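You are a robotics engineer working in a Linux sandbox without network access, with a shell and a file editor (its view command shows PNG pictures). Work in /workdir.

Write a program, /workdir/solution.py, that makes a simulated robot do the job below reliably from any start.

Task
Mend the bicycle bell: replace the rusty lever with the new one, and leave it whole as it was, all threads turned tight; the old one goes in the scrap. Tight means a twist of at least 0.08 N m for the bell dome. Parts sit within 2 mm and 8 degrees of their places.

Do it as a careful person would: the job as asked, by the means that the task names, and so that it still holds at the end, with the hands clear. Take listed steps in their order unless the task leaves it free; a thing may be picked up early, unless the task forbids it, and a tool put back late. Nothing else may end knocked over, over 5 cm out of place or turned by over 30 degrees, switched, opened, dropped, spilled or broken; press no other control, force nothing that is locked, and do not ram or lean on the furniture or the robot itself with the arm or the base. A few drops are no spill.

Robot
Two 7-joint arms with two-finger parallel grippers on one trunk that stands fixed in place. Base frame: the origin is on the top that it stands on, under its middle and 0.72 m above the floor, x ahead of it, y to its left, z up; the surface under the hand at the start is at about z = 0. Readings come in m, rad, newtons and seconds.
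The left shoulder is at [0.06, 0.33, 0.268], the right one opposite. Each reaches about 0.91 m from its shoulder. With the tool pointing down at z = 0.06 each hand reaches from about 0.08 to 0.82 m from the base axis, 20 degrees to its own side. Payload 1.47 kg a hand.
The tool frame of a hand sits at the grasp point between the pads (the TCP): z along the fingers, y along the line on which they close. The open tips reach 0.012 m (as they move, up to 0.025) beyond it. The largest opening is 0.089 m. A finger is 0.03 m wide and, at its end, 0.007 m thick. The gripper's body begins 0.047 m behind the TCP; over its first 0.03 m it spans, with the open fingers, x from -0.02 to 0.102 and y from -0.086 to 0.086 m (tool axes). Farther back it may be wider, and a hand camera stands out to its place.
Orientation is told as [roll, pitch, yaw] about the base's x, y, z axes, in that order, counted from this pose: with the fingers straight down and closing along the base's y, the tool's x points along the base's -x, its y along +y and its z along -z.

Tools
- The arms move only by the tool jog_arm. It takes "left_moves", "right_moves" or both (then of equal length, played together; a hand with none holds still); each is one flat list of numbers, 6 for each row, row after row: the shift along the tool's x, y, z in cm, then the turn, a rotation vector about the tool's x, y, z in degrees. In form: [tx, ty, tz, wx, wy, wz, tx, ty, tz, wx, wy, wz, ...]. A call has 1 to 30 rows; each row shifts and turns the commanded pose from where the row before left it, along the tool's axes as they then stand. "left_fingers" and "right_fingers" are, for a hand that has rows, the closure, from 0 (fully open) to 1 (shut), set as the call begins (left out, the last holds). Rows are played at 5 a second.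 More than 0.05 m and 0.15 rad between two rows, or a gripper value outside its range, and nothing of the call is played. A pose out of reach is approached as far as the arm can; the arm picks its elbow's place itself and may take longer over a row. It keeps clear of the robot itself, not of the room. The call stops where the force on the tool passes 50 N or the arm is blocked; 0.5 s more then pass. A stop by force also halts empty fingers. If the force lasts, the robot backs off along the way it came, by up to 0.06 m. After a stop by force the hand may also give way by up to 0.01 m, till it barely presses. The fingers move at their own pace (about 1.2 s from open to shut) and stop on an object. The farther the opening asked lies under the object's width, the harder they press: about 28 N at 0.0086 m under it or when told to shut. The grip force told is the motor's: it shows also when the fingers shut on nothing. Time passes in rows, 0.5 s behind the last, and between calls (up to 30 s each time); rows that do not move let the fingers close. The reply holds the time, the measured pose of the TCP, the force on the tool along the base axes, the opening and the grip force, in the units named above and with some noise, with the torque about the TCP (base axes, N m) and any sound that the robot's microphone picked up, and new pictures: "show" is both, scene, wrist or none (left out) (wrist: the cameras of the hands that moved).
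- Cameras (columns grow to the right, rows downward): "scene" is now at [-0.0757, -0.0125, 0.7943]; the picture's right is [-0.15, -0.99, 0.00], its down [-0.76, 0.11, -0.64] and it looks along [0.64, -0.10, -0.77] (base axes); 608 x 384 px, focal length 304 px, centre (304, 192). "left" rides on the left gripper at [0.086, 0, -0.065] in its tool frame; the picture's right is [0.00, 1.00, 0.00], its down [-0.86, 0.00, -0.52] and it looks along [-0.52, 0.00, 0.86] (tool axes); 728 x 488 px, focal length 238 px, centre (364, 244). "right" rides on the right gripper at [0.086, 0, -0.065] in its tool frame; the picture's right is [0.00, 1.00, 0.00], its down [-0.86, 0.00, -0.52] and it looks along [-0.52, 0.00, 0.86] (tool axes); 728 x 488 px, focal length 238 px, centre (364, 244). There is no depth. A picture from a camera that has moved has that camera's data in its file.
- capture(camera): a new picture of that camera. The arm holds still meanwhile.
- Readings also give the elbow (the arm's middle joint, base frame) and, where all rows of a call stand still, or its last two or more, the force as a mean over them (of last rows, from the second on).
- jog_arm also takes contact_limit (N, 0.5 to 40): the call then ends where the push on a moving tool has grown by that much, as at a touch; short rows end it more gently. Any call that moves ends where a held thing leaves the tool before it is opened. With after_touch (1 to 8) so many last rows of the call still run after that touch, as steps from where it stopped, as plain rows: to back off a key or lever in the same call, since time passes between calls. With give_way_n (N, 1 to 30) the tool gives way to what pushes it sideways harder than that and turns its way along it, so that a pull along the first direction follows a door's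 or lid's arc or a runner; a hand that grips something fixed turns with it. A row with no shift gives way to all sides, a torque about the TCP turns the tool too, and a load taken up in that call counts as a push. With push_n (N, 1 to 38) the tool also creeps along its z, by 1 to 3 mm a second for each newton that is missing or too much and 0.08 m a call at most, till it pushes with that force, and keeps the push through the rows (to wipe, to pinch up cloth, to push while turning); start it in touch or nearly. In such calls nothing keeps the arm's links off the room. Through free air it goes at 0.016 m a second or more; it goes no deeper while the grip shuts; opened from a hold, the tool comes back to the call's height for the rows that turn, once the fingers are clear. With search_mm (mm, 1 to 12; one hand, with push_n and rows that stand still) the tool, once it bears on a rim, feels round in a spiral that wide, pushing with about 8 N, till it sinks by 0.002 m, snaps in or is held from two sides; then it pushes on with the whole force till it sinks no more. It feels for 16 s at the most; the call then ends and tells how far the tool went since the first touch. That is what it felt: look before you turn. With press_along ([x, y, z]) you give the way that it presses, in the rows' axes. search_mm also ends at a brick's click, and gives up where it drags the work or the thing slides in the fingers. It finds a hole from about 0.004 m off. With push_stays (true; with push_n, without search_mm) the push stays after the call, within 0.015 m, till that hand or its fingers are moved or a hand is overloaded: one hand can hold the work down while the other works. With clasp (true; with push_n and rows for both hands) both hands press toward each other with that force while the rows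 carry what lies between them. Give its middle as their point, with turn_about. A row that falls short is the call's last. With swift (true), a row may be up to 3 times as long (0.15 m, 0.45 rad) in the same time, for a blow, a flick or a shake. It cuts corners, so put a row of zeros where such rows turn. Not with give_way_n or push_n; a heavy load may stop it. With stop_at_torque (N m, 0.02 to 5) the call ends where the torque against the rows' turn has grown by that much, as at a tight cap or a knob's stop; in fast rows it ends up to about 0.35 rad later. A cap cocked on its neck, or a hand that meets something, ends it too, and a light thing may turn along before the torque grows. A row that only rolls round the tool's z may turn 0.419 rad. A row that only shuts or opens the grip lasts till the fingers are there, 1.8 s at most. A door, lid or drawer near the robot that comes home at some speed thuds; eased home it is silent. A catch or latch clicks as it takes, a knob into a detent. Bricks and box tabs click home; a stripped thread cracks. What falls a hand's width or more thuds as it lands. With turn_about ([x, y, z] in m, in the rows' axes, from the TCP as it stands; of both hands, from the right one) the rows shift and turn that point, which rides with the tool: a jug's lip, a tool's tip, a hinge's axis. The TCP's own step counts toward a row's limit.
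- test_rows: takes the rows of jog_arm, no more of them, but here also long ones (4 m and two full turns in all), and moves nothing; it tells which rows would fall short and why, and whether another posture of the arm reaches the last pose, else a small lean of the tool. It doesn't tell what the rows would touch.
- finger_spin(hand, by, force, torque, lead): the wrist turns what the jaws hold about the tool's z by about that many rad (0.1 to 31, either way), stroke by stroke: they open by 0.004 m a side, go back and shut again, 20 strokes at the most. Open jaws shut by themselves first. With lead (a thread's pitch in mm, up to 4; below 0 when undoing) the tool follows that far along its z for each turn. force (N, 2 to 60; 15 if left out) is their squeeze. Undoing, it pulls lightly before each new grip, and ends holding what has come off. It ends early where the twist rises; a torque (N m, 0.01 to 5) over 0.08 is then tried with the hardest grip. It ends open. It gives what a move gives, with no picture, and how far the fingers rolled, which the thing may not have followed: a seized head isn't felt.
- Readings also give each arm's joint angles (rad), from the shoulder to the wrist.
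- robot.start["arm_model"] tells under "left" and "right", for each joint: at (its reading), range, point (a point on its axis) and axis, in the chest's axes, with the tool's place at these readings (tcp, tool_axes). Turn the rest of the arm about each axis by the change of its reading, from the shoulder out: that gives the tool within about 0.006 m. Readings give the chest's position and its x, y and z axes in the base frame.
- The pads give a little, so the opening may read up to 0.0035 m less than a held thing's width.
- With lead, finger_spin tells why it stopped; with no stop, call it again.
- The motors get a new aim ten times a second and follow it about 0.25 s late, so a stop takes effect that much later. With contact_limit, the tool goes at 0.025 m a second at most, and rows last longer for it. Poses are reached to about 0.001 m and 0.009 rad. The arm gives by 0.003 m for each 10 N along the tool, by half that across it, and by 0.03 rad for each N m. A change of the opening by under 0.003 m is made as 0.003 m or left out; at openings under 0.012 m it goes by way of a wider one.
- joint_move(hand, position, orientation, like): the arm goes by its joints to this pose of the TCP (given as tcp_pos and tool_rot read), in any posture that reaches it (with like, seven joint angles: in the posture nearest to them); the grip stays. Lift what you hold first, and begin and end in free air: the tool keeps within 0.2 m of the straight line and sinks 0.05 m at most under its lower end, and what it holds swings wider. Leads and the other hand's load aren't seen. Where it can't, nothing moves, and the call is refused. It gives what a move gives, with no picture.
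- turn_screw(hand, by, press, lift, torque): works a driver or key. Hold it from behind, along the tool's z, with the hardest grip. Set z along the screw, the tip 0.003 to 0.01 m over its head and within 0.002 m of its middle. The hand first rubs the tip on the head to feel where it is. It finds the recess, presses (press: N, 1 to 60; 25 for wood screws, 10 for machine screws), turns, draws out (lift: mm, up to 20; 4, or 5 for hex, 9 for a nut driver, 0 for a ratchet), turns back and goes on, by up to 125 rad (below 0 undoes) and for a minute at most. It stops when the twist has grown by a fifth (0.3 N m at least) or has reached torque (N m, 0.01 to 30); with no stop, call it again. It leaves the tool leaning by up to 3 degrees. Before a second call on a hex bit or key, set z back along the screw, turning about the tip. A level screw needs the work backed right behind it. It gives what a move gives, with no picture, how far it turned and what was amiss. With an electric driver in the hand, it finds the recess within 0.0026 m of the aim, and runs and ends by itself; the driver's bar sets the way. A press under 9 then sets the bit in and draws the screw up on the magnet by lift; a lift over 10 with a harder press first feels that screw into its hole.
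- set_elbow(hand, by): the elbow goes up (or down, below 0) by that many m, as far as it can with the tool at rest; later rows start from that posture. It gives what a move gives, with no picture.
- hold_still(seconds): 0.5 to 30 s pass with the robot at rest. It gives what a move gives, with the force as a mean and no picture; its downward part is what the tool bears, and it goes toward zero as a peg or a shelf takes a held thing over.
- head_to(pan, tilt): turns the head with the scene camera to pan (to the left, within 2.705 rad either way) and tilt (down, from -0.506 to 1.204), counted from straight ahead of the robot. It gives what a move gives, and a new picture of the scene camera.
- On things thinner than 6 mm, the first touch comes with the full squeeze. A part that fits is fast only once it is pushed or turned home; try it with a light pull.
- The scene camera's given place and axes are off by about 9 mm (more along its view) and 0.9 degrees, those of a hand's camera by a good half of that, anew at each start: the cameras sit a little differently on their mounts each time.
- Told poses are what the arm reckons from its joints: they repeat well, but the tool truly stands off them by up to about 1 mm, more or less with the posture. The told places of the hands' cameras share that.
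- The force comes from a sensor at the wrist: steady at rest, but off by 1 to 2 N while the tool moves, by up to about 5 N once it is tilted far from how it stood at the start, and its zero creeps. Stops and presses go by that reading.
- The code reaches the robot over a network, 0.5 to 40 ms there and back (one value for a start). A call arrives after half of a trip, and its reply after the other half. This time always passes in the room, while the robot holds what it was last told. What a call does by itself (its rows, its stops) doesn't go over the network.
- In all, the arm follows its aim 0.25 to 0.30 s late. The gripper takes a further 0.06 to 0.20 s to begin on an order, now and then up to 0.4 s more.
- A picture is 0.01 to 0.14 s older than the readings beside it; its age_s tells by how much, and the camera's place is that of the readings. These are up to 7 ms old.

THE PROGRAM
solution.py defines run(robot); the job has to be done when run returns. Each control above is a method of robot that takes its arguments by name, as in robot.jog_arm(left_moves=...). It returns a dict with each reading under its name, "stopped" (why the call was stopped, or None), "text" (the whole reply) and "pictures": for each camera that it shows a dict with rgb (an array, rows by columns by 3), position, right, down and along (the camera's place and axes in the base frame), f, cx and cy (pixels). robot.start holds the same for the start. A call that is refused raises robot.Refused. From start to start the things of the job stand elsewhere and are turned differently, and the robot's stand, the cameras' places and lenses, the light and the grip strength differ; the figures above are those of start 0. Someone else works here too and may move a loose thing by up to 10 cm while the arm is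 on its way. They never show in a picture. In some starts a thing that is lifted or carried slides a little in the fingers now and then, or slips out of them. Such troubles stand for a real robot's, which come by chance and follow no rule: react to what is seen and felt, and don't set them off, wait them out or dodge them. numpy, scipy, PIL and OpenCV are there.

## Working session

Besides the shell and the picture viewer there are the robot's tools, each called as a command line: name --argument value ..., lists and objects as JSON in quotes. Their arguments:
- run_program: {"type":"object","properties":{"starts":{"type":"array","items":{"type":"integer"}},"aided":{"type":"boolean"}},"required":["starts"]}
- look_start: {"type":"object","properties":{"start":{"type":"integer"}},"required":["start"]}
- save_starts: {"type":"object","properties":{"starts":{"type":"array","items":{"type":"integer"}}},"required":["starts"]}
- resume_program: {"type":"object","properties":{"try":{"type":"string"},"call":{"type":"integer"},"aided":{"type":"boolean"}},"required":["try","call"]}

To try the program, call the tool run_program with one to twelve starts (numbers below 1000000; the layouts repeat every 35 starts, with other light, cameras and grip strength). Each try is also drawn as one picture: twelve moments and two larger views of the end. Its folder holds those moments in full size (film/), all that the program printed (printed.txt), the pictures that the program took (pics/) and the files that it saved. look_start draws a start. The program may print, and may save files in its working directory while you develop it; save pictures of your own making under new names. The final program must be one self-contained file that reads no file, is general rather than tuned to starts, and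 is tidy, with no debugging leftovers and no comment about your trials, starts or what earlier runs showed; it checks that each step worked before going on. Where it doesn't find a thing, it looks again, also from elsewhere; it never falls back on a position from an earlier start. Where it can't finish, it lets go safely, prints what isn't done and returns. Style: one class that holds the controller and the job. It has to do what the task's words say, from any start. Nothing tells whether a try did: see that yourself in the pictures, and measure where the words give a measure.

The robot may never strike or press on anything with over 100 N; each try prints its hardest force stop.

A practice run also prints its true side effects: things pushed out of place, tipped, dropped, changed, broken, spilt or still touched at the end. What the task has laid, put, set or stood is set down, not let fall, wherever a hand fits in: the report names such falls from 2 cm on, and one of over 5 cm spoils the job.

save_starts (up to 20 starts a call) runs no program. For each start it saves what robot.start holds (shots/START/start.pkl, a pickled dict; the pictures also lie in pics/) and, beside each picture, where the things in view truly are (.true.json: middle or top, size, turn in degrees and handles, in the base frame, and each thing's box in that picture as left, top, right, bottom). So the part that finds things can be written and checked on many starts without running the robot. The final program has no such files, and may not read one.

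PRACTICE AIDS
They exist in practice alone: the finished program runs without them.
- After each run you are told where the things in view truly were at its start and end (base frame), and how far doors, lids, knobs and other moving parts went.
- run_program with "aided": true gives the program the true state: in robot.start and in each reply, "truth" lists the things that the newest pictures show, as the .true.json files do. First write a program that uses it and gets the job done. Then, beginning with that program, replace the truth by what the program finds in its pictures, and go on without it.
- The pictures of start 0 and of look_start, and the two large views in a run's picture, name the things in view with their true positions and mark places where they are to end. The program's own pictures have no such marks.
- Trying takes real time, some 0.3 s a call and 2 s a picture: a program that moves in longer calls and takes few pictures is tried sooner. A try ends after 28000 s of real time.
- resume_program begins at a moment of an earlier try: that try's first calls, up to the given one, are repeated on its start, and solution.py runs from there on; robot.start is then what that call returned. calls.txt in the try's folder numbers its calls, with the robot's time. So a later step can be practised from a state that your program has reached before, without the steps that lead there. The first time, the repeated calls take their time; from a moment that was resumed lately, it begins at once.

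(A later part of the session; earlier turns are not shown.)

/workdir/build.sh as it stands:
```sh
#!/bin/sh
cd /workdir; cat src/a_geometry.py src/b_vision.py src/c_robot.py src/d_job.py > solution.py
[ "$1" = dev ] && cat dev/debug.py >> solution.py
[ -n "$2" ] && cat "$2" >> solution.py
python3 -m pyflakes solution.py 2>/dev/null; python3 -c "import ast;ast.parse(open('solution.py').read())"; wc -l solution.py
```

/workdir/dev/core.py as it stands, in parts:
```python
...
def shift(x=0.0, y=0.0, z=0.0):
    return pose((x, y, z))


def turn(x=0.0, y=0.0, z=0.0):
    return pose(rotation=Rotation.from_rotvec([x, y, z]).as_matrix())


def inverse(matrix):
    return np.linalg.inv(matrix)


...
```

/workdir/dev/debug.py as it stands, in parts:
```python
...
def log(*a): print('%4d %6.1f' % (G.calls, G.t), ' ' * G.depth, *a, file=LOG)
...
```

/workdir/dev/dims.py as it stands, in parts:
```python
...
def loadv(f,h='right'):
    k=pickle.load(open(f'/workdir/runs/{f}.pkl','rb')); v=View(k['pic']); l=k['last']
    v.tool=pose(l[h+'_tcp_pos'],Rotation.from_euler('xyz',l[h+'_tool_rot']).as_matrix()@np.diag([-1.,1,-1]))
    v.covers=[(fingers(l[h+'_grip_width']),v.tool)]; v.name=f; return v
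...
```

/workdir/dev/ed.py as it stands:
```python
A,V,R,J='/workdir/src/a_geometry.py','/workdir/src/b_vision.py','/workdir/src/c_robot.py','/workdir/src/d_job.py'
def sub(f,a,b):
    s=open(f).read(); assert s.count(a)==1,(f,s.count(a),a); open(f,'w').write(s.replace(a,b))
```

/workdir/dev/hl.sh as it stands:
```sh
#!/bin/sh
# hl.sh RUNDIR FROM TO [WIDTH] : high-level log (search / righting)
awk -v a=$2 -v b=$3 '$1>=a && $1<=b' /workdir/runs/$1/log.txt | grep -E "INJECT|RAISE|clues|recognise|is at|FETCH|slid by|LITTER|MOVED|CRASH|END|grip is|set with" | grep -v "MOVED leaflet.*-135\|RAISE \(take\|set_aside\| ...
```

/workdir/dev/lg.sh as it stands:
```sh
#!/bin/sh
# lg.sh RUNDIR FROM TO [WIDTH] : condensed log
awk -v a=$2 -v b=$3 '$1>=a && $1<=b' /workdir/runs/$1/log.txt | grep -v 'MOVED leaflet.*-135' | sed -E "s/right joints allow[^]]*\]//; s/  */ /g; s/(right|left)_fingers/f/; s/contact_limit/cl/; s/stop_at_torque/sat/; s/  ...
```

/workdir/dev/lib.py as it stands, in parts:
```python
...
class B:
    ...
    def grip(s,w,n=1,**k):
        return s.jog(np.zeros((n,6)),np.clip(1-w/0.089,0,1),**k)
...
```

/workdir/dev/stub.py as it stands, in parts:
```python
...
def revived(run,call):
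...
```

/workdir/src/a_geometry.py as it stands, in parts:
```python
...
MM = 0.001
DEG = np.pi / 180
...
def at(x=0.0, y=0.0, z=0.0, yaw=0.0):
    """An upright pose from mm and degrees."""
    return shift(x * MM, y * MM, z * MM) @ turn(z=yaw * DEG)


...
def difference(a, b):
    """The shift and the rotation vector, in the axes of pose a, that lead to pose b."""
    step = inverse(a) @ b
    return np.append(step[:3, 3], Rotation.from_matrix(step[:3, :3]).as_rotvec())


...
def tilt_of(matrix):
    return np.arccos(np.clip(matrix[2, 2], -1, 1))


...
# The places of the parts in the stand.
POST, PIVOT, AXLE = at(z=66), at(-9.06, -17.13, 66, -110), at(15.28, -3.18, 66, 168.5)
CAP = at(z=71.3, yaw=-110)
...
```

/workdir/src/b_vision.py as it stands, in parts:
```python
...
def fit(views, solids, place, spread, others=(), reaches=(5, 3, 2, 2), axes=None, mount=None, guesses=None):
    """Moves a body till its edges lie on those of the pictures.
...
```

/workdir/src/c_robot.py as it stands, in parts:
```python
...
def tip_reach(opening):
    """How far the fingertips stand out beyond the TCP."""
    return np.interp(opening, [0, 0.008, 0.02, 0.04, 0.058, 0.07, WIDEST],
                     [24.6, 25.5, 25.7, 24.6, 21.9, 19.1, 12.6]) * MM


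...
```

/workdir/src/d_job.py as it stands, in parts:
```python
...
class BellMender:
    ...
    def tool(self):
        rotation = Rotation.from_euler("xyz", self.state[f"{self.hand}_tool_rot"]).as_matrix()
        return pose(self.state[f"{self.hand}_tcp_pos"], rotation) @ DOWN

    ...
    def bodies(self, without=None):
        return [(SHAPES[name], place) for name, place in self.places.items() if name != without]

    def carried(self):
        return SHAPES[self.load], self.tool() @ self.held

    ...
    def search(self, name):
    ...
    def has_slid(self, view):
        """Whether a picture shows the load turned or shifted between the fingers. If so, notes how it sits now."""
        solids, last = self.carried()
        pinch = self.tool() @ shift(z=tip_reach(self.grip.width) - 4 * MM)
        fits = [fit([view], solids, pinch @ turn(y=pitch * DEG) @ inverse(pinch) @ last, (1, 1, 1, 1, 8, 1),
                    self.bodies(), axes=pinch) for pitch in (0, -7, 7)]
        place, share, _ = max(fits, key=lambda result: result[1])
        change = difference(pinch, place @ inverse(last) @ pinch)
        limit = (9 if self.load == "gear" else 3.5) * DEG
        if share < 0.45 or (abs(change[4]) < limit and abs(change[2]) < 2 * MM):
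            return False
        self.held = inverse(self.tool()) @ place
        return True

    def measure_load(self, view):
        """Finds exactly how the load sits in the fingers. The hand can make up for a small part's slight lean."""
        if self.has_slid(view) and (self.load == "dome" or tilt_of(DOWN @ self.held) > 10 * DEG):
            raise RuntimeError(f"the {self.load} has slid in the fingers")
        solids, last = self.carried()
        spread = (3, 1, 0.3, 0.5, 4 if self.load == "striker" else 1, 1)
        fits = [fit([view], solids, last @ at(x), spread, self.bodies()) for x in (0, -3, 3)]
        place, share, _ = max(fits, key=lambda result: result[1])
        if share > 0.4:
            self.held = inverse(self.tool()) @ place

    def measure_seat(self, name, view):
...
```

```bash
cd /workdir; for s in 47 57 63 65 66 67; do echo == $s; sh dev/hl.sh 039_start$s 0 999 150 | grep -v "^[0-9]* clues \|END\|recognise" | grep -v "MOVED bell dome.* 0 -> .* 0$\|MOVED rusty lever .0.8"; done; n=$(grep "does not go onto" runs/039_start57/log.txt | head -1 | awk '{print $1}'); sh dev/lg.sh 039_start57 $((n-11)) $((n+1)) 200 | grep -v "^ *[0-9]* [0-9.]* ~" | grep -v "look v"
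```

```text
== 47
97 slid by [0 0 2 -0 -0 0] TRUE [0.559,-0.18,0.048] y-53 t0
186 MOVED new lever [0.544,-0.098,0.073] 0 0 -> [0.545,-0.098,0.073] 3 0
187 MOVED double gear [0.544,-0.117,0.011] -111 117 -> [0.526,-0.114,0.007] -161 168
207 is at (525 -115 12 y5 t16) tilt 163 mid (526 -113 6 y0 t0) False TRUE [0.526,-0.114,0.007] y-161 t168
207 FETCH gear
226 MOVED double gear [0.461,-0.161,0.028] 24 79 -> [0.467,-0.177,0.006] 17 0
244 is at (467 -177 -0 y17 t0) tilt 0 mid (467 -177 5 y0 t0) False TRUE [0.467,-0.177,0.006] y17 t0
== 57
170 RAISE slip_on the new lever does not go onto its pin
188 MOVED new lever [0.38,-0.101,0.007] 11 0 -> [0.379,-0.098,0.007] 10 0
189 MOVED new lever [0.379,-0.098,0.007] 10 0 -> [0.379,-0.095,0.007] 10 0
190 MOVED new lever [0.379,-0.095,0.007] 10 0 -> [0.369,-0.048,0.007] 6 0
192 RAISE close_on the fingers did not get hold of the new lever
214 is at (363 -36 -0 y-104 t0) tilt 0 mid (368 -46 6 y0 t0) False TRUE [0.369,-0.048,0.007] y6 t0
248 MOVED new lever [0.544,-0.098,0.073] -1 0 -> [0.543,-0.098,0.073] -4 0
248 MOVED double gear [0.565,-0.073,0.072] 3 3 -> [0.565,-0.074,0.072] 6 0
== 63
94 slid by [0 -0 2 -0 -0 -0] TRUE [0.56,-0.179,0.05] y-53 t0
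129 LITTERED
208 slid by [-0 0 -2 -0 4 -0] TRUE [0.55,-0.07,0.09] y0 t4
212 RAISE slip_on the striker does not go onto its pin
== 65
117 slid by [-3 0 -3 -0 14 -0] TRUE [0.279,-0.137,0.039] y-59 t17
165 MOVED new lever [0.367,-0.168,0.007] 162 0 -> [0.359,-0.221,0.007] 151 0
166 MOVED new lever [0.359,-0.221,0.007] 151 0 -> [0.354,-0.252,0.007] 143 0
167 RAISE close_on the fingers did not get hold of the new lever
220 is at (350 -262 -0 y33 t0) tilt 0 mid (354 -254 6 y0 t0) False TRUE [0.354,-0.252,0.007] y143 t0
== 66
95 slid by [0 -0 2 0 -0 0] TRUE [0.542,-0.18,0.051] y-141 t0
157 MOVED new lever [0.404,-0.084,0.007] 21 0 -> [0.399,-0.078,0.007] 20 0
158 MOVED new lever [0.399,-0.078,0.007] 20 0 -> [0.396,-0.075,0.007] 19 0
159 MOVED new lever [0.396,-0.075,0.007] 19 0 -> [0.357,-0.032,0.007] 4 0
161 RAISE close_on the fingers did not get hold of the new lever
183 is at (352 -21 -0 y-106 t0) tilt 0 mid (357 -31 6 y0 t0) False TRUE [0.357,-0.032,0.007] y4 t0
218 MOVED double gear [0.565,-0.073,0.072] 3 3 -> [0.565,-0.074,0.072] 6 0
== 67
94 slid by [-0 -0 2 -0 0 0] TRUE [0.539,0.04,0.051] y56 t0
156 MOVED new lever [0,-0.234,0.007] 48 0 -> [0.524,-0.267,0.007] 49 0
158 MOVED new lever [0.525,-0.269,0.007] 49 0 -> [0.53,-0.276,0.007] 49 0
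160 MOVED new lever [0.531,-0.276,0.007] 49 0 -> [0.526,-0.278,0.007] 50 0
160 RAISE close_on the fingers did not get hold of the new lever
161 MOVED new lever [0.526,-0.278,0.007] 50 0 -> [0.53,-0.277,0.007] 50 0
213 is at (519 -271 -0 y-59 t0) tilt 0 mid (527 -276 6 y0 t0) False TRUE [0.53,-0.277,0.007] y50 t0
249 MOVED new lever [0.544,-0.098,0.073] 0 0 -> [0.543,-0.098,0.073] -4 0
 159 233.6 MEASURE_LOAD
 159 233.6 HAS_SLID
 159 233.6 fit new lever v21 share 0.77 (451.5 -153.2 43.2 y178.9 t2.8) moved [0.8 -0.1 -1.5 -0.0 -2.8 -0.3] TRUE [0.444, -0.161, 0.052] y-71.0 t0
 159 233.6 fit new lever v21 share 0.78 (451.4 -153.2 43.1 y178.9 t3.0) moved [-0.3 -0.1 1.9 -0.0 4.0 -0.3] TRUE [0.444, -0.161, 0.052] y-71.0 t0
 159 233.6 fit new lever v21 share 0.77 (451.6 -153.2 43.4 y178.9 t2.5) moved [2.1 -0.1 -4.7 -0.1 -9.5 -0.2] TRUE [0.444, -0.161, 0.052] y-71.0 t0
 159 233.6 -> has_slid False
 159 233.6 fit new lever v21 share 0.80 (452.6 -153.3 44.7 y179.1 t0.7) moved [-0.3 -0.1 -0.0 -0.1 -0.7 -0.0] TRUE [0.444, -0.161, 0.052] y-71.0 t0
 159 233.6 fit new lever v21 share 0.76 (452.6 -153.3 44.7 y179.1 t0.7) moved [2.7 -0.1 -0.0 -0.1 -0.7 0.0] TRUE [0.444, -0.161, 0.052] y-71.0 t0
 159 233.6 fit new lever v21 share 0.33 (449.3 -152.4 44.7 y-178.6 t0.2) moved [-0.1 -0.9 0.0 -0.0 -0.1 2.2] TRUE [0.444, -0.161, 0.052] y-71.0 t0
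 159 233.6 held vs grip [0.2 -0.1 -1.0 0.2 -0.6 0.1]
 161 237.5 . r 14 (530.1 -114.4 131.3 y-110.4 t0.4) F [-0.6 0.1 0.] Tz -0.01 w6.7 TRUE [0.544, -0.098, 0.108] y0.0 t1
 162 237.5 MEASURE_LOAD
 162 237.5 HAS_SLID
 162 237.5 fit new lever v22 share 0.83 (540.5 -86.4 100.7 y-110.3 t0.1) moved [0.1 0.2 -0.2 -0.1 0.1 -0.1] TRUE [0.544, -0.098, 0.108] y0.0 t1
 162 237.5 fit new lever v22 share 0.80 (540.5 -86.5 100.5 y-110.3 t0.4) moved [-0.7 0.2 3.3 -0.1 6.8 -0.1] TRUE [0.544, -0.098, 0.108] y0.0 t1
 162 237.5 fit new lever v22 share 0.82 (540.6 -86.3 100.9 y-110.2 t0.2) moved [1.3 0.2 -3.5 -0.2 -6.6 0.1] TRUE [0.544, -0.098, 0.108] y0.0 t1
 162 237.5 -> has_slid False
 162 237.5 fit new lever v22 share 0.83 (540.6 -86.4 100.8 y-110.2 t0.0) moved [0.0 0.2 -0.0 -0.0 0.2 0.0] TRUE [0.544, -0.098, 0.108] y0.0 t1
 162 237.5 fit new lever v22 share 0.69 (540.7 -86.2 100.9 y-110.5 t0.2) moved [2.8 0.3 0.0 -0.0 -0.0 -0.2] TRUE [0.544, -0.098, 0.108] y0.0 t1
 162 237.5 fit new lever v22 share 0.82 (540.6 -86.4 100.8 y-110.2 t0.0) moved [-2.9 0.2 -0.1 -0.1 0.2 0.0] TRUE [0.544, -0.098, 0.108] y0.0 t1
 162 237.5 held vs grip [0.3 0.1 -1.0 0.1 -0.4 0.1]
 162 237.5 fit base v22 share 0.71 (549.7 -68.2 -0.3 y0.0 t0.0) moved [0.0 0.5 0.0 0.0 0.0 0.0] 
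 162 237.5 SLIP_ON new lever
 163 239.8 . r 5 (530.6 -113.0 108.8 y-110.0 t0.3) F [-0.4 0.2 -0.1] Tz -0.01 w6.7 TRUE [0.544, -0.097, 0.083] y0.0 t4
 164 241.5 . r 14 {cl: 1.5} (530.8 -113.5 105.6 y-110.0 t0.3) F [-0.4 -0.1 -0.1] Tz -0.01 w6.7 STOP 6  TRUE [0.544, -0.097, 0.08] y0.0 t4
 165 245.0 . r 15 {push_n: 4, give_way_n: 1} (530.0 -114.3 98.5 y-109.9 t1.9) F [-1. -0.7 3.4] Tz -0.01 w6.7 TRUE [0.544, -0.098, 0.074] y0.0 t2
 166 245.0 HAS_SLID
 166 245.0 fit new lever v23 share 0.72 (540.8 -85.3 67.1 y-109.6 t0.5) moved [-0.2 -0.1 -1.7 -0.1 -1.7 0.1] TRUE [0.544, -0.098, 0.074] y0.0 t2
 166 245.0 fit new lever v23 share 0.71 (540.7 -85.6 66.4 y-109.9 t1.7) moved [-1.0 -0.0 1.4 0.1 4.0 -0.2] TRUE [0.544, -0.098, 0.074] y0.0 t2
 166 245.0 fit new lever v23 share 0.24 (540.6 -84.1 72.2 y-109.4 t9.0) moved [-0.5 -0.7 -0.4 -0.1 0.5 0.2] TRUE [0.544, -0.098, 0.074] y0.0 t2
 166 245.0 -> has_slid False
 167 247.6 . r 9 {push_n: 4, give_way_n: 1} (529.9 -114.3 98.4 y-110.0 t2.0) F [0. -0.9 3.8] Tz -0.03 w6.7 TRUE [0.544, -0.098, 0.074] y0.0 t2
 168 250.0 . r 9 {push_n: 4, give_way_n: 1} (529.9 -114.3 98.4 y-110.0 t2.0) F [-0.1 -0.9 3.8] Tz -0.03 w6.7 TRUE [0.544, -0.098, 0.074] y0.0 t2
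 169 250.0 HAS_SLID
 169 250.0 fit new lever v24 share 0.66 (540.6 -84.9 67.8 y-109.9 t1.1) moved [-0.5 -0.4 -0.9 -0.4 -0.5 -0.1] TRUE [0.544, -0.098, 0.074] y0.0 t2
 169 250.0 fit new lever v24 share 0.68 (540.9 -85.4 66.9 y-109.8 t0.7) moved [-1.2 -0.0 2.0 -0.1 5.1 0.1] TRUE [0.544, -0.098, 0.074] y0.0 t2
 169 250.0 fit new lever v24 share 0.24 (540.6 -84.0 72.2 y-109.5 t9.1) moved [-0.5 -0.7 -0.3 -0.1 0.6 0.3] TRUE [0.544, -0.098, 0.074] y0.0 t2
 169 250.0 -> has_slid False
 170 252.7 . r 9 {push_n: 4, give_way_n: 1} (529.9 -114.3 98.4 y-110.0 t2.0) F [-0.1 -1. 3.8] Tz -0.03 w6.7 TRUE [0.544, -0.098, 0.073] y0.0 t2
 170 252.7 RAISE slip_on the new lever does not go onto its pin
 170 252.7 RAISE install the new lever does not go onto its pin
 170 252.7 RECOVER new lever
 171 254.9 . r 8 {cl: 10} (528.5 -114.8 131.3 y-110.0 t2.0) F [-0.4 0. -0.4] Tz -0.01 w7.2 TRUE [0.543, -0.098, 0.107] y0.0 t2
 171 254.9 LAY_DOWN
 171 254.9 REACH_SPOT
```

```bash
cd /workdir; for d in runs/03[569]_start*; do echo -n "$(basename $d | cut -c10-) "; grep "fit gear" $d/log.txt | tail -1 | sed -E 's/.*TRUE \[[^]]*\] y([-0-9.]*) t([0-9]*)/g\1/' | tr '\n' ' '; grep "fit striker" $d/log.txt | tail -1 | sed -E 's/.*TRUE \[[^]]*\] y([-0-9.]*) t([0-9]*)/s\1;/' | tr '\n' ' '; done; echo; cat dev/stub.py; n=$(grep "PICK dome" runs/039_start45/log.txt | awk '{print $1}'); sh dev/lg.sh 039_start45 $n $((n+6)) 200 | grep -A8 "PICK dome"; grep -A12 "REACH_SPOT" runs/039_start45/log.txt | head -14 | cut -c1-200
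```

```text
36 g-89.0 s-90.0; 43 g-88.0 s-90.0; 44 g-89.0 s-89.0; 46 g-88.0 s-88.0; 48 g-89.0 s-89.0; 49 g-88.0 s-90.0; 50 g-87.0 s-90.0; 55 g-82.0 s-90.0; 56 g-88.0 s-90.0; 64 g-89.0 s-89.0; 68 g-84.0 s-89.0; 69 g-88.0 s-88.0; 37 g51.0 s45.0; 40 g1.0 s0.0; 41 g46.0 s45.0; 42 g4.0 s1.0; 47 51 g3.0 s1.0; 52 g4.0 s0.0; 53 g1.0 s0.0; 54 g6.0 s1.0; 61 g3.0 s0.0; 62 g48.0 s45.0; 84 g-84.0 s90.0; 38 g-86.0 s-88.0; 39 g-90.0 s-89.0; 45 g1.0 s0.0; 47 g168.0 s1.0; 57 g6.0 s0.0; 58 g4.0 s0.0; 59 g-89.0 s-90.0; 60 g-87.0 s-89.0; 63 g3.0 s0.0; 65 g-88.0 s-90.0; 66 g6.0 s0.0; 67 g3.0 s1.0; 
exec(open('/workdir/dev/vw.py').read()); exec(open('/workdir/src/d_job.py').read())
class Stub:
    Refused=KeyError
    def __init__(s): s.start=pickle.load(open(sorted(glob.glob('/workdir/shots/*/start.pkl'))[0],'rb')); s.tests=0
    def test_rows(s,**k): s.tests+=1; return {'text':'every row is in reach'}
def mender(v):
    m=BellMender(Stub()); m.hand=m.main_hand=v.hand; m.places=dict(v.places); m.seated=set(v.seated); m.level=v.level
    m.seats={n:v.places['stand']@p.seat for n,p in PARTS.items()}; m.state=dict(m.state); m.bare[:]=True
    def put(T,w=None):
        m.state[m.hand+'_tcp_pos']=T[:3,3]; m.state[m.hand+'_tool_rot']=Rotation.from_matrix((T@DOWN)[:3,:3]).as_euler('xyz')
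        if w is not None: m.state[m.hand+'_grip_width']=w
    put(v.tool,v.width); m.put=put; m.follow=lambda path,o: put(path[-1],o)
    return m
def revived(run,call):
    d=pickle.load(open('/workdir/runs/%s/m%04d.pkl'%(run,call),'rb'))
    m=BellMender.__new__(BellMender); m.__dict__.update(d); m.robot=Stub(); m.grip=d['grip'] and grip_of(*d['grip'][:2])
    def put(T,w=None):
        m.state[m.hand+'_tcp_pos']=T[:3,3]; m.state[m.hand+'_tool_rot']=Rotation.from_matrix((T@DOWN)[:3,:3]).as_euler('xyz')
        if w is not None: m.state[m.hand+'_grip_width']=w
    m.put=put; m.follow=lambda path,o: put(path[-1],o)
    return m
 213 297.8 PICK dome
 215 302.1 . r 13 {f: 0.24} (559.9 -180.4 70.0 y-130.9 t0.2) F [-0.5 -0.2 0.6] Tz 0.02 w68.4 
 215 302.1 CONFIRM dome
 216 302.1 look v35
 216 302.1 fit dome v35 share 0.99 (559.8 -179.9 -0.3 y-131.0 t0.0) moved [0.0 -0.3 0.0 0.0 0.0 0.0] TRUE [0.56, -0.18, 0.013] y-53.0 t0
 216 302.1 fit dome v35 share 0.99 (559.8 -179.9 -0.3 y-131.0 t0.0) moved [0.0 -0.3 0.0 0.0 0.0 0.0] TRUE [0.56, -0.18, 0.013] y-53.0 t0
 216 302.1 -> confirm True
 216 302.1 CLOSE_ON dome
 217 303.0 . r 1 {f: 0.24} (560.6 -179.9 55.2 y-131.0 t0.2) F [0. 0.2 0.7] Tz 0.0 w68.4 
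  91  144.9    REACH_SPOT
  93  148.1       . r jog_a 13  (560.5 -180.1 59.5 y-121.1 t0.1) F [ 0.4 -0.2  0.2] Tz 0.0 w57.3 el 22  TRUE [0.56, -0.18, 0.05] y-53.0 t0
  94  148.1      look v9
  94  148.1    HAS_SLID
  94  148.1       fit dome v9 share 0.93 (560.6 -179.9 37.0 y-161.0 t0.4) moved [-0.1 -0.2 2.4 -0.3 -0.2 0.1]  TRUE [0.56, -0.18, 0.05] y-53.0 t0
  94  148.1       fit dome v9 share 0.92 (560.6 -179.9 37.0 y-161.0 t0.3) moved [-0.5 -0.5 2.4 -4.7 5.1 0.1]  TRUE [0.56, -0.18, 0.05] y-53.0 t0
  94  148.1       fit dome v9 share 0.67 (560.4 -180.5 33.7 y-161.2 t4.7) moved [1.0 1.0 -0.8 1.7 -1.8 -0.0]  TRUE [0.56, -0.18, 0.05] y-53.0 t0
  94  148.1     slid by [-0.1 -0.2 2.4 -0.3 -0.2 0.1] TRUE [0.56, -0.18, 0.05] y-53.0 t0
  94  148.1     -> has_slid True
  94  148.1    REACH_SPOT
  96  149.6       . r jog_a 3  (559.5 -180.4 56.5 y-121.1 t0.1) F [0.4 0.2 0.4] Tz 0.0 w57.3 el 22  TRUE [0.559, -0.18, 0.047] y-53.0 t0
  97  149.6      look v10
  97  149.6    HAS_SLID
  97  149.6       fit dome v10 share 0.93 (559.6 -180.0 34.2 y-160.9 t0.7) moved [-0.1 -0.1 0.2 -0.3 0.1 0.1]  TRUE [0.559, -0.18, 0.047] y-53.0 t0
```

```bash
cd /workdir; for d in 035_start55 036_start54 039_start66; do echo == $d; awk '/SET_ASIDE gear/{f=1} /SCRAP/{f=0} /INSTALL gear/{f=1} /INSTALL striker/{f=0} f' runs/$d/log.txt | grep "jog_a.*TRUE\|fit gear\|MOVED double" | sed -E 's/^ *([0-9]+) .*jog_a [0-9]+ (\{[^}]*\})? ?\(([^)]*) y([-0-9.]*) t[0-9.]*\).*TRUE \[[^]]*\] y([-0-9.]*) t([0-9]*).*/\1 J \4 \5/; s/^ *([0-9]+) .*fit gear.*TRUE \[[^]]*\] y([-0-9.]*) t([0-9]*).*/\1 F \2/' | uniq | awk '{ if ($2=="J") printf "%s:J%.0f ", $1, ($4-$3+169+720+180)%360-180; else if ($2=="F") printf "%s:F%s ", $1, $3; else print $0 }'; echo; done
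```

```text
== 035_start55
127:F-90.0 131:J0 133:J9 134:F-49.0 135:J8 136:J9 140:F-49.0 198:F-49.0 202:J8 203:F-49.0 205:J8 206:F-82.0 207:J8 208:J8 209:J8 213:F-82.0 
== 036_start54
125:F0.0  128  190.2       MOVED double gear [0.565, -0.073, 0.072] 0.0 0 -> [0.565, -0.074, 0.072] 5.0 0
129:J6 131:J6 132:F21.0 133:J6 134:J6 138:F21.0 178:F21.0 182:J7 183:F22.0 185:J7 186:F6.0 187:J7 188:J7 189:J7 193:F6.0 
== 039_start66
123:F0.0 127:J0 129:J1 130:F-10.0 131:J1 132:J1 136:F-10.0 206:F-10.0 210:J2 211:F-9.0 213:J2 214:F2.0 215:J2 216:J2 217:J4  218  316.4      MOVED double gear [0.565, -0.073, 0.072] 3.0 3 -> [0.565, -0.074, 0.072] 6.0 0
221:F6.0 
```

```bash
cd /workdir; python3 - <<'E'
exec(open('/workdir/dev/ed.py').read())
sub(A,"at(15.28, -3.18, 66, 168.5)","at(15.28, -3.18, 66, 164)")
E
sh dev/lg.sh 039_start63 200 213 200 | grep -v "^ *[0-9]* [0-9.]* ~" | grep -v "look v\|HAS_SLID\|MEASURE_LOAD" | sed -n 8,60p | cut -c1-175
```

```text
 202 282.6 fit striker v32 share 0.22 (553.1 -70.7 100.6 y-0.3 t3.8) moved [0.6 0.0 -0.0 -0.0 -3.7 0.0] TRUE [0.547, -0.071, 0.102] y-1.0 t17
 202 282.6 held vs grip [-0.5 -0.0 0.5 -0.0 2.5 -0.1]
 202 282.6 fit base v32 share 0.82 (549.9 -70.3 -0.2 y-0.2 t0.0) moved [-0.3 0.2 0.0 0.0 0.0 -0.0] 
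 202 282.6 SLIP_ON striker
 203 284.2 . r 1 (543.4 -70.5 135.5 y-179.8 t2.2) F [-2.6 -1.4 7.] Tz -0.02 w11.1 TRUE [0.548, -0.07, 0.101] y0.0 t16
 204 285.2 . r 30 {cl: 1.5} (543.6 -70.2 135.1 y-179.8 t2.2) F [0.2 0.1 0.1] Tz -0.02 w11.1 STOP 2  TRUE [0.549, -0.07, 0.101] y-1.0 t15
 205 291.8 . r 30 {push_n: 4, give_way_n: 1} (542.9 -70.0 133.4 y-179.8 t2.3) F [-0.4 0.2 3.6] Tz -0.02 w11.1 TRUE [0.549, -0.07, 0.101] y0.0 t10
 206 291.8 fit striker v33 share 0.28 (552.0 -69.6 96.6 y0.2 t4.9) moved [2.2 0.1 -0.7 -0.0 -5.1 0.1] TRUE [0.549, -0.07, 0.101] y0.0 t10
 206 291.8 fit striker v33 share 0.18 (551.5 -69.6 95.7 y0.2 t1.3) moved [3.6 0.1 -0.5 0.0 -8.4 0.0] TRUE [0.549, -0.07, 0.101] y0.0 t10
 206 291.8 fit striker v33 share 0.25 (552.6 -69.8 97.8 y0.1 t9.2) moved [1.0 -0.1 -0.4 0.1 -2.4 -0.0] TRUE [0.549, -0.07, 0.101] y0.0 t10
 206 291.8 -> has_slid False
 207 298.6 . r 30 {push_n: 4, give_way_n: 1} (543.0 -70.4 121.1 y-179.8 t2.7) F [0.2 0.2 3.2] Tz -0.01 w11.1 TRUE [0.55, -0.07, 0.09] y0.0 t4
 208 298.6 fit striker v34 share 0.25 (552.2 -69.8 84.6 y0.2 t4.9) moved [2.0 0.3 -0.4 -0.0 -4.6 0.1] TRUE [0.55, -0.07, 0.09] y0.0 t4
 208 298.6 fit striker v34 share 0.84 (550.2 -70.0 82.2 y-0.0 t4.1) moved [2.1 0.1 -2.0 -0.1 -2.7 -0.2] TRUE [0.55, -0.07, 0.09] y0.0 t4
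 208 298.6 fit striker v34 share 0.30 (554.7 -69.8 85.7 y0.3 t14.6) moved [2.8 0.4 -0.6 0.0 -7.4 0.3] TRUE [0.55, -0.07, 0.09] y0.0 t4
 208 298.6 slid by [-0.0 0.1 -2.9 -0.1 4.3 -0.2] TRUE [0.55, -0.07, 0.09] y0.0 t4
 208 298.6 -> has_slid True
 209 303.7 . r 21 {push_n: 4, give_way_n: 1} (542.9 -70.3 118.9 y-179.8 t2.7) F [-0.1 0.1 3.3] Tz -0.02 w11.1 TRUE [0.55, -0.07, 0.088] y0.0 t3
 210 303.7 fit striker v35 share 0.86 (549.8 -69.9 79.5 y-0.0 t3.5) moved [-0.2 0.0 -0.5 -0.0 -0.6 0.0] TRUE [0.55, -0.07, 0.088] y0.0 t3
 210 303.7 fit striker v35 share 0.86 (549.7 -69.9 79.5 y-0.0 t3.7) moved [1.8 0.1 0.4 0.0 -7.4 -0.0] TRUE [0.55, -0.07, 0.088] y0.0 t3
 210 303.7 fit striker v35 share 0.85 (549.9 -69.9 79.6 y-0.0 t3.4) moved [-2.3 0.0 -1.2 -0.1 6.3 0.0] TRUE [0.55, -0.07, 0.088] y0.0 t3
 210 303.7 -> has_slid False
 211 308.4 . r 19 {push_n: 4, give_way_n: 1} (542.6 -70.6 117.1 y-179.8 t2.7) F [0. 0. 3.3] Tz -0.02 w11.1 TRUE [0.55, -0.07, 0.086] y0.0 t3
 212 308.4 fit striker v36 share 0.89 (549.7 -70.2 77.9 y-0.1 t3.1) moved [-0.0 -0.0 -0.3 -0.0 -1.0 -0.1] TRUE [0.55, -0.07, 0.086] y0.0 t3
 212 308.4 fit striker v36 share 0.89 (549.6 -70.2 77.9 y-0.1 t3.3) moved [1.9 0.0 0.7 0.0 -7.9 -0.1] TRUE [0.55, -0.07, 0.086] y0.0 t3
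 212 308.4 fit striker v36 share 0.87 (549.8 -70.2 78.0 y-0.1 t3.0) moved [-2.1 -0.0 -1.0 -0.1 5.9 -0.0] TRUE [0.55, -0.07, 0.086] y0.0 t3
 212 308.4 -> has_slid False
 212 308.4 RAISE slip_on the striker does not go onto its pin
 212 308.4 RAISE install the striker does not go onto its pin
 212 308.4 RECOVER striker
 213 310.9 . r 8 {cl: 10} (543.0 -71.1 150.2 y-179.8 t2.6) F [0.3 0.2 -0.3] Tz -0.02 w11.1 TRUE [0.55, -0.071, 0.119] y0.0 t3
 213 310.9 LAY_DOWN
 213 310.9 REACH_SPOT
```

```bash
cd /workdir; python3 - <<'E'
import re,glob,collections,numpy as np
S=collections.defaultdict(list)
for f in sorted(glob.glob('runs/03[569]_start*/log.txt')):
    L=open(f).read().split('\n')
    for i,l in enumerate(L):
        if l.strip().endswith('HAS_SLID'):
            m=[re.search(r'fit (.*) v(\d+) share ([\d.]+) .* t([\d.]+)\) .*t(\d+)$',x) for x in L[i+1:i+4]]
            if all(m):
                b=max(m,key=lambda x:float(x[3])); S[b[1]].append((float(b[3]),f[5:-8],b[2],b[4],b[5]))
for n,v in S.items():
    v.sort(); print(n,len(v),np.percentile([x[0] for x in v],[5,25,50]).round(2),[' '.join(map(str,x)) for x in v[:5]])
    bad=[x for x in v if abs(float(x[3])-min(float(x[4]),180-float(x[4])))>3.5]; print('   off:',[' '.join(map(str,x)) for x in bad[:8]],len(bad))
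E
```

```text
dome 134 [0.89 0.93 0.95] ['0.21 036_start41 48 17.6 2', '0.85 039_start66 9 0.2 0', '0.86 039_start66 10 0.4 0', '0.88 035_start44 9 0.8 0', '0.88 035_start69 9 0.8 0']
   off: ['0.21 036_start41 48 17.6 2'] 1
striker 132 [0.71 0.8  0.89] ['0.26 039_start63 32 10.1 17', '0.28 039_start63 33 4.9 10', '0.4 039_start65 12 10.1 18', '0.69 035_start68 13 0.2 0', '0.7 039_start63 37 1.0 3']
   off: ['0.26 039_start63 32 10.1 17', '0.28 039_start63 33 4.9 10', '0.4 039_start65 12 10.1 18'] 3
gear 113 [0.82 0.88 0.93] ['0.76 039_start47 39 0.2 1', '0.76 039_start58 26 1.2 0', '0.76 039_start63 17 5.3 0', '0.77 039_start45 26 0.2 0', '0.79 039_start47 32 83.6 80']
   off: ['0.76 039_start63 17 5.3 0', '0.79 039_start47 32 83.6 80'] 2
new lever 91 [0.72 0.79 0.83] ['0.0 036_start62 29 0.5 0', '0.1 035_start43 22 6.5 0', '0.66 039_start63 23 1.5 0', '0.68 039_start57 24 0.7 2', '0.72 036_start54 23 0.9 0']
   off: ['0.1 035_start43 22 6.5 0', '0.94 035_start50 27 6.8 0', '0.94 035_start50 28 0.6 7'] 3
```

```bash
cd /workdir; python3 - <<'E'
import re,glob,collections,numpy as np
S=collections.defaultdict(list)
for f in sorted(glob.glob('runs/03[3569]_start*/log.txt')):
    L=open(f).read().split('\n')
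    for i,l in enumerate(L):
        if 'held vs grip' in l:
            m=[re.search(r'fit (.*) v(\d+) share ([\d.]+) .* t([\d.]+)\) .*t(\d+)$',x) for x in L[i-3:i]]
            if all(m):
                b=max(m,key=lambda x:float(x[3])); S[b[1]].append((float(b[3]),f[5:-8],b[2],b[4],b[5]))
for n,v in S.items():
    v.sort(); print(n,len(v),np.percentile([x[0] for x in v],[5,25,50]).round(2),[' '.join(map(str,x)) for x in v[:4]])
E
grep -B12 "fit new lever v29" runs/036_start62/log.txt | grep -v "~" | tail -9| cut -c1-170;  cat dev/vw.py
```

```text
new lever 76 [0.75 0.8  0.83] ['0.68 039_start63 23 0.3 0', '0.72 035_start50 31 0.2 0', '0.72 036_start41 26 0.2 1', '0.74 036_start54 23 0.5 0']
gear 75 [0.82 0.91 0.93] ['0.76 039_start47 39 0.2 1', '0.77 039_start45 26 0.1 0', '0.8 039_start58 26 0.1 0', '0.82 035_start64 30 0.5 1']
striker 77 [0.73 0.83 0.9 ] ['0.27 039_start63 32 9.5 17', '0.71 039_start39 29 0.2 0', '0.72 035_start44 32 0.4 0', '0.73 035_start36 33 0.2 0']
dome 78 [0.88 0.91 0.93] ['0.17 036_start41 48 0.0 2', '0.85 036_start53 42 0.1 0', '0.86 033_start7 51 0.6 0', '0.87 036_start41 59 0.9 1']
 201  300.9      -> pick True
 201  300.9     LAY_DOWN
 201  300.9      REACH_SPOT
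 203  302.1         . l jog_a 3  (547.7 79.7 64.3 y172.3 t15.2) F [ 0.1 -0.5  0.4] Tz 0.02 w6.8 el 2  TRUE [0.542, 0.087, 0.042] y102.0 t0
 204  302.1        look v29
 204  302.1      HAS_SLID
 204  302.1         fit new lever v29 share 0.00 (535.2 73.2 35.6 y23.3 t0.5) moved [-0.0 0.0 0.0 0.0 -0.0 0.0]  TRUE [0.542, 0.087, 0.042] y102.0 t0
 204  302.1         fit new lever v29 share 0.00 (534.3 73.3 37.7 y23.4 t6.7) moved [0.0 -0.0 -0.0 -0.0 0.0 0.0]  TRUE [0.542, 0.087, 0.042] y102.0 t0
 204  302.1         fit new lever v29 share 0.00 (536.3 73.0 33.6 y23.5 t7.4) moved [0.0 0.0 0.0 -0.0 0.0 0.0]  TRUE [0.542, 0.087, 0.042] y102.0 t0
import sys, pickle, glob, os
src=''.join(open('/workdir/src/%s.py'%n).read() for n in ('a_geometry','b_vision','c_robot'))
exec(src, globals())
def loadv(run, n):
    d=glob.glob('/workdir/runs/%s'%run)[0]
    k=pickle.load(open('%s/v%03d.pkl'%(d,n),'rb')); rgb=cv2.imread('%s/v%03d.jpg'%(d,n))[...,::-1].astype(np.float32).copy()
    fingers=[solid('black',c) for c in [*finger_corners(k['width'],slack=1.0),PALM]]
    v=SimpleNamespace(rgb=rgb,masks=colour_masks(rgb),covers=[(fingers,k['tool'])] if k.get('tool') is not None else [],size=np.array(rgb.shape[1::-1]),n=n,**k)
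    return v
def bodies(v, without=None): return [(SHAPES[n],p) for n,p in v.places.items() if n != without]
def draw(v,items,s=6,pad=14,others=(),lines=True,box_=None):
    A=[]; P=[]
    for so,T in items:
        P.append(project(v,apply(T,corners_of(so))))
        if lines: A.append(project(v,apply(T,outline(v,so,T,list(others))[0])))
    P=np.concatenate(P); x0,y0=np.maximum(P.min(0)-pad,0).astype(int); x1,y1=(P.max(0)+pad).astype(int)
    if box_ is not None: x0,y0,x1,y1=box_
    im=cv2.resize(v.rgb[y0:y1,x0:x1,::-1].astype('uint8'),None,fx=s,fy=s,interpolation=cv2.INTER_CUBIC)
    for a in A:
        for x,y in (a-[x0,y0]+.5)*s-.5: cv2.circle(im,(int(round(x)),int(round(y))),1,(255,0,255),-1)
    return im
def tile(L,cols,w,h,out):
    o=[]
    for i in L:
        k=min(w/i.shape[1],h/i.shape[0]); i=cv2.resize(i,None,fx=k,fy=k,interpolation=cv2.INTER_AREA if k<1 else cv2.INTER_CUBIC)[:h,:w]; o.append(cv2.copyMakeBorder(i,0,h-i.shape[0],0,w-i.shape[1],0))
    while len(o)%cols: o.append(o[0]*0)
    cv2.imwrite(out,np.vstack([np.hstack(o[k:k+cols]) for k in range(0,len(o),cols)]))
def P(m):
    tilt=np.degrees(np.arccos(np.clip(abs(m[2,2]),-1,1)))
    return '(%.1f %.1f %.1f y%.1f t%.1f)'%(*(m[:3,3]*1000),np.degrees(yaw_of(m if m[2,2]>0 else m@DOWN)),tilt)
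def N(v): return '['+' '.join('%5.1f'%x for x in np.array(v)*np.repeat([1000,1/DEG],3))+']'
M0=nudge(np.array([4.06,2.35,-1.61,.458,.089,.382])*np.repeat([MM,DEG],3))
def loadold(f,h='right'):
    k=pickle.load(open(f'/workdir/runs/{f}.pkl','rb')); l=k['last']
    tool=pose(l[h+'_tcp_pos'],Rotation.from_euler('xyz',l[h+'_tool_rot']).as_matrix())@DOWN
    v=view_of(k['pic'],tool,inverse(tool)@camera_of(k['pic'])@M0,[([solid('black',c) for c in finger_corners(l[h+'_grip_width'],slack=1.0)],tool)]); v.tool=tool; v.n=f; return v
```

```bash
cd /workdir; python3 - <<'E'
exec(open('/workdir/dev/ed.py').read())
sub(J,"for pitch in (0, -7, 7)]","for pitch in (0, -7, 7, -15, 15, -24, 24)]")
sub(J,'''        if share > 0.4:
            self.held = inverse(self.tool()) @ place
''','''        if share < 0.4:
            raise RuntimeError(f"the {self.load} does not sit in the fingers as it should")
        self.held = inverse(self.tool()) @ place
''')
E
cat > dev/t_slid.py <<'E'
exec(open('/workdir/dev/stub.py').read())
import re,time
worst=[]
for f in sorted(glob.glob('/workdir/runs/03[69]_start*/log.txt')):
    run=f.split('/')[3]; L=open(f).read().split('\n')
    for i,l in enumerate(L):
        if l.strip().endswith('HAS_SLID'):
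            m=re.search(r'fit (.*) v(\d+) share .* t(\d+)$',L[i+1]); call=int(l.split()[0])
            old=[x for x in L[i+4:i+6] if '-> has_slid' in x][0].split()[-1]
            try: me=revived(run,call)
            except FileNotFoundError: continue
            v=loadv(run,int(m[2]))
            if me.load!=m[1]: continue
            t=time.time(); r=me.has_slid(v); t=time.time()-t
            tilt=tilt_of(me.carried()[1])/DEG
            if str(r)!=old or (r and abs(tilt-int(m[3]))>3): print(run,call,m[1],'old',old,'new',r,'tilt %.0f true %s'%(tilt,m[3]),'%.1fs'%t)
            worst.append(t)
print(len(worst),np.mean(worst))
E
python3 dev/t_slid.py
```

```text
036_start54 96 dome old True new False tilt 0 true 1 0.4s
039_start45 196 striker old False new True tilt 4 true 0 0.6s
039_start57 174 new lever old False new True tilt 4 true 3 0.7s
039_start60 95 dome old True new False tilt 0 true 0 0.4s
039_start63 202 striker old False new True tilt 33 true 17 0.5s
039_start63 206 striker old False new True tilt 15 true 10 0.5s
039_start65 112 striker old False new True tilt 18 true 18 0.4s
039_start65 117 striker old True new True tilt 14 true 17 0.5s
303 0.5205546747339834
```

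```bash
cd /workdir; cat > dev/t_slid2.py <<'E'
exec(open('/workdir/dev/stub.py').read())
import re
for run,call in (('039_start45',196),('039_start63',202),('039_start63',206),('039_start65',112)):
    L=[l for l in open('/workdir/runs/%s/log.txt'%run) if l.split()[:1]==[str(call)] and 'look v' in l]
    v=loadv(run,int(L[0].split('v')[-1])); m=revived(run,call)
    solids,last=m.carried(); pinch=m.tool()@shift(z=tip_reach(m.grip.width)-4*MM)
    print(run,call,v.truth['striker']['centre'],v.truth['striker']['tilt'])
    for sp in ((1,1,1,1,8,1),(2,1,2,1,8,1)):
      o=[]
      for p in (0,-7,7,-15,15,-24,24):
        pl,sh,_=fit([v],solids,pinch@turn(y=p*DEG)@inverse(pinch)@last,sp,m.bodies(),axes=pinch)
        c=difference(pinch,pl@inverse(last)@pinch); o.append('%.2f:%.0f(%.1f,%.1f)'%(sh,c[4]/DEG,c[0]/MM,c[2]/MM))
      print('  ',*o)
E
python3 dev/t_slid2.py
```

```text
039_start45 196 [0.46, -0.159, 0.054] 0
   0.79:1(0.0,-0.2) 0.78:1(-0.0,-0.1) 0.79:1(0.1,-0.2) 0.84:-4(-0.8,-0.2) 0.17:20(-0.3,0.1) 0.30:-28(-0.2,-0.4) 0.25:20(-0.5,0.1)
   0.79:1(0.2,-0.3) 0.79:1(0.1,-0.2) 0.79:1(0.3,-0.4) 0.84:-4(-1.3,0.3) 0.22:19(-1.5,1.1) 0.34:-29(-0.0,-0.5) 0.23:20(-1.4,0.9)
039_start63 202 [0.547, -0.071, 0.102] 17
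   0.26:10(0.6,0.7) 0.14:-8(-0.3,0.0) 0.26:10(0.7,0.7) 0.44:-32(0.7,1.2) 0.25:16(-0.2,-0.2) 0.51:-33(1.1,1.3) 0.22:18(-0.3,-0.6)
   0.26:10(0.5,0.9) 0.13:-9(-0.7,0.3) 0.26:10(0.6,0.8) 0.36:-29(-0.2,2.2) 0.26:16(-0.2,-0.1) 0.79:-19(-0.8,5.8) 0.27:19(0.2,-1.1)
039_start63 206 [0.549, -0.07, 0.101] 10
   0.28:6(0.8,1.3) 0.23:3(1.2,1.6) 0.25:13(0.0,0.2) 0.57:-15(0.7,2.2) 0.26:13(0.1,0.1) 0.57:-24(0.4,0.8) 0.19:19(-0.8,-0.9)
   0.29:4(0.3,2.1) 0.32:-2(0.7,3.0) 0.25:12(-0.1,0.3) 0.87:-10(-0.1,4.6) 0.25:13(0.1,0.1) 0.93:-11(-0.4,4.8) 0.20:20(-0.7,-1.0)
039_start65 112 [0.381, -0.398, 0.039] 18
   0.26:0(0.1,0.4) 0.52:-12(1.1,1.6) 0.22:8(-0.8,-0.7) 0.79:-18(0.2,2.3) 0.24:14(0.5,0.5) 0.80:-19(0.1,2.3) 0.25:28(0.1,-0.0)
   0.27:-0(-0.3,1.0) 0.45:-13(0.0,2.7) 0.24:8(-0.9,-0.6) 0.84:-17(-0.5,3.6) 0.24:14(0.5,0.6) 0.81:-17(-0.6,3.7) 0.22:28(0.4,-0.3)
```

```bash
cd /workdir; python3 - <<'E'
exec(open('/workdir/dev/ed.py').read())
sub(J,'''        fits = [fit([view], solids, pinch @ turn(y=pitch * DEG) @ inverse(pinch) @ last, (1, 1, 1, 1, 8, 1),
                    self.bodies(), axes=pinch) for pitch in (0, -7, 7, -15, 15, -24, 24)]
        place, share, _ = max(fits, key=lambda result: result[1])
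''','''        place, share = last, 0.0
        for pitch, drop in ((0, 0), (0, 4), (-7, 2), (7, 2), (-15, 3), (15, 3), (-24, 5), (24, 5)):
            guess = pinch @ shift(z=drop * MM) @ turn(y=pitch * DEG) @ inverse(pinch) @ last
            other, better, _ = fit([view], solids, guess, (1, 1, 2, 1, 8, 1), self.bodies(), axes=pinch)
            if better > share + 0.1:
                place, share = other, better
''')
E
sed -i "s/03\[69\]/03[569]/" dev/t_slid.py; python3 dev/t_slid.py
```

```text
035_start46 96 dome old True new False tilt 0 true 0 0.6s
035_start48 95 dome old False new True tilt 1 true 1 0.6s
035_start49 333 striker old True new False tilt 0 true 4 0.5s
035_start50 199 new lever old True new False tilt 0 true 0 0.5s
035_start69 95 dome old False new True tilt 2 true 0 0.4s
036_start51 93 dome old False new True tilt 0 true 0 0.6s
036_start52 93 dome old False new True tilt 0 true 0 0.6s
036_start53 96 dome old False new True tilt 1 true 0 0.5s
039_start38 95 dome old False new True tilt 1 true 0 0.5s
039_start57 166 new lever old False new True tilt 5 true 2 0.7s
039_start57 174 new lever old False new True tilt 4 true 3 0.6s
039_start58 93 dome old False new True tilt 0 true 0 0.4s
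039_start59 95 dome old False new True tilt 1 true 0 0.5s
039_start63 202 striker old False new True tilt 17 true 17 0.5s
039_start63 206 striker old False new True tilt 11 true 10 0.6s
039_start65 95 dome old False new True tilt 1 true 0 0.6s
039_start65 112 striker old False new True tilt 17 true 18 0.6s
470 0.5727189551008508
```

```bash
cd /workdir; ./build.sh; awk 'length>120 {print FILENAME": "FNR": "length}' src/*.py | tr '\n' ';'; python3 - <<'E'
import ast,re,collections
s=open('/workdir/solution.py').read(); t=ast.parse(s)
names=[n.name for n in ast.walk(t) if isinstance(n,ast.FunctionDef)]+[x.id for n in t.body if isinstance(n,ast.Assign) for y in n.targets for x in ast.walk(y) if isinstance(x,ast.Name)]
print([n for n in names if len(re.findall(r'\b'+n+r'\b',s))<2])
E
awk 'length>120 {print FNR": "$0}' src/*.py
```

```text
1613 solution.py
src/a_geometry.py: 220: 121;src/b_vision.py: 243: 124;src/c_robot.py: 36: 124;src/c_robot.py: 255: 122;src/c_robot.py: 257: 125;src/d_job.py: 119: 122;src/d_job.py: 134: 124;src/d_job.py: 672: 124;['__init__']
220:              *(solid("gold", box((-48, 48), (50 * s,), (0, 24)) + box((-53, 53), (47 * s,), (0, 24))) for s in (-1, 1))],
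243:             ((project(view, apply(body, points), None if mount is None else view.carrier @ seat) - pixels) * normals).sum(1)
36:     fits = [fit(views, SHAPES["leaflet"], found @ at(x), (20, 5, 0, 0, 0, 2), reaches=(20, 10, 5, 3)) for x in (0, -25, 25)]
255:         beside = np.abs(apply(inverse(tool), corners) - [0, 0, tip - 0.05]) - [FINGER + MM, width / 2 + 2 * MM, 0.05 + MM]
257:             cost = setting_pitch(name, inverse(tool) @ place, width)[1] + 0.1 * abs(pitch) + 0.2 * abs(aside) - 2 * hold / MM
119:         With near, they may come close. A leaning hand has to stay over the table, as it is not known what is beside that.
134:             solids, room = SHAPES[name] + GUARD * (name == "stand" and not near), 2 * MM if near else ROOM.get(name, 4 * MM)
672:         """Brings the load over the tray, with the hand leaning out if that is far. Returns the pose that rests it there."""
```

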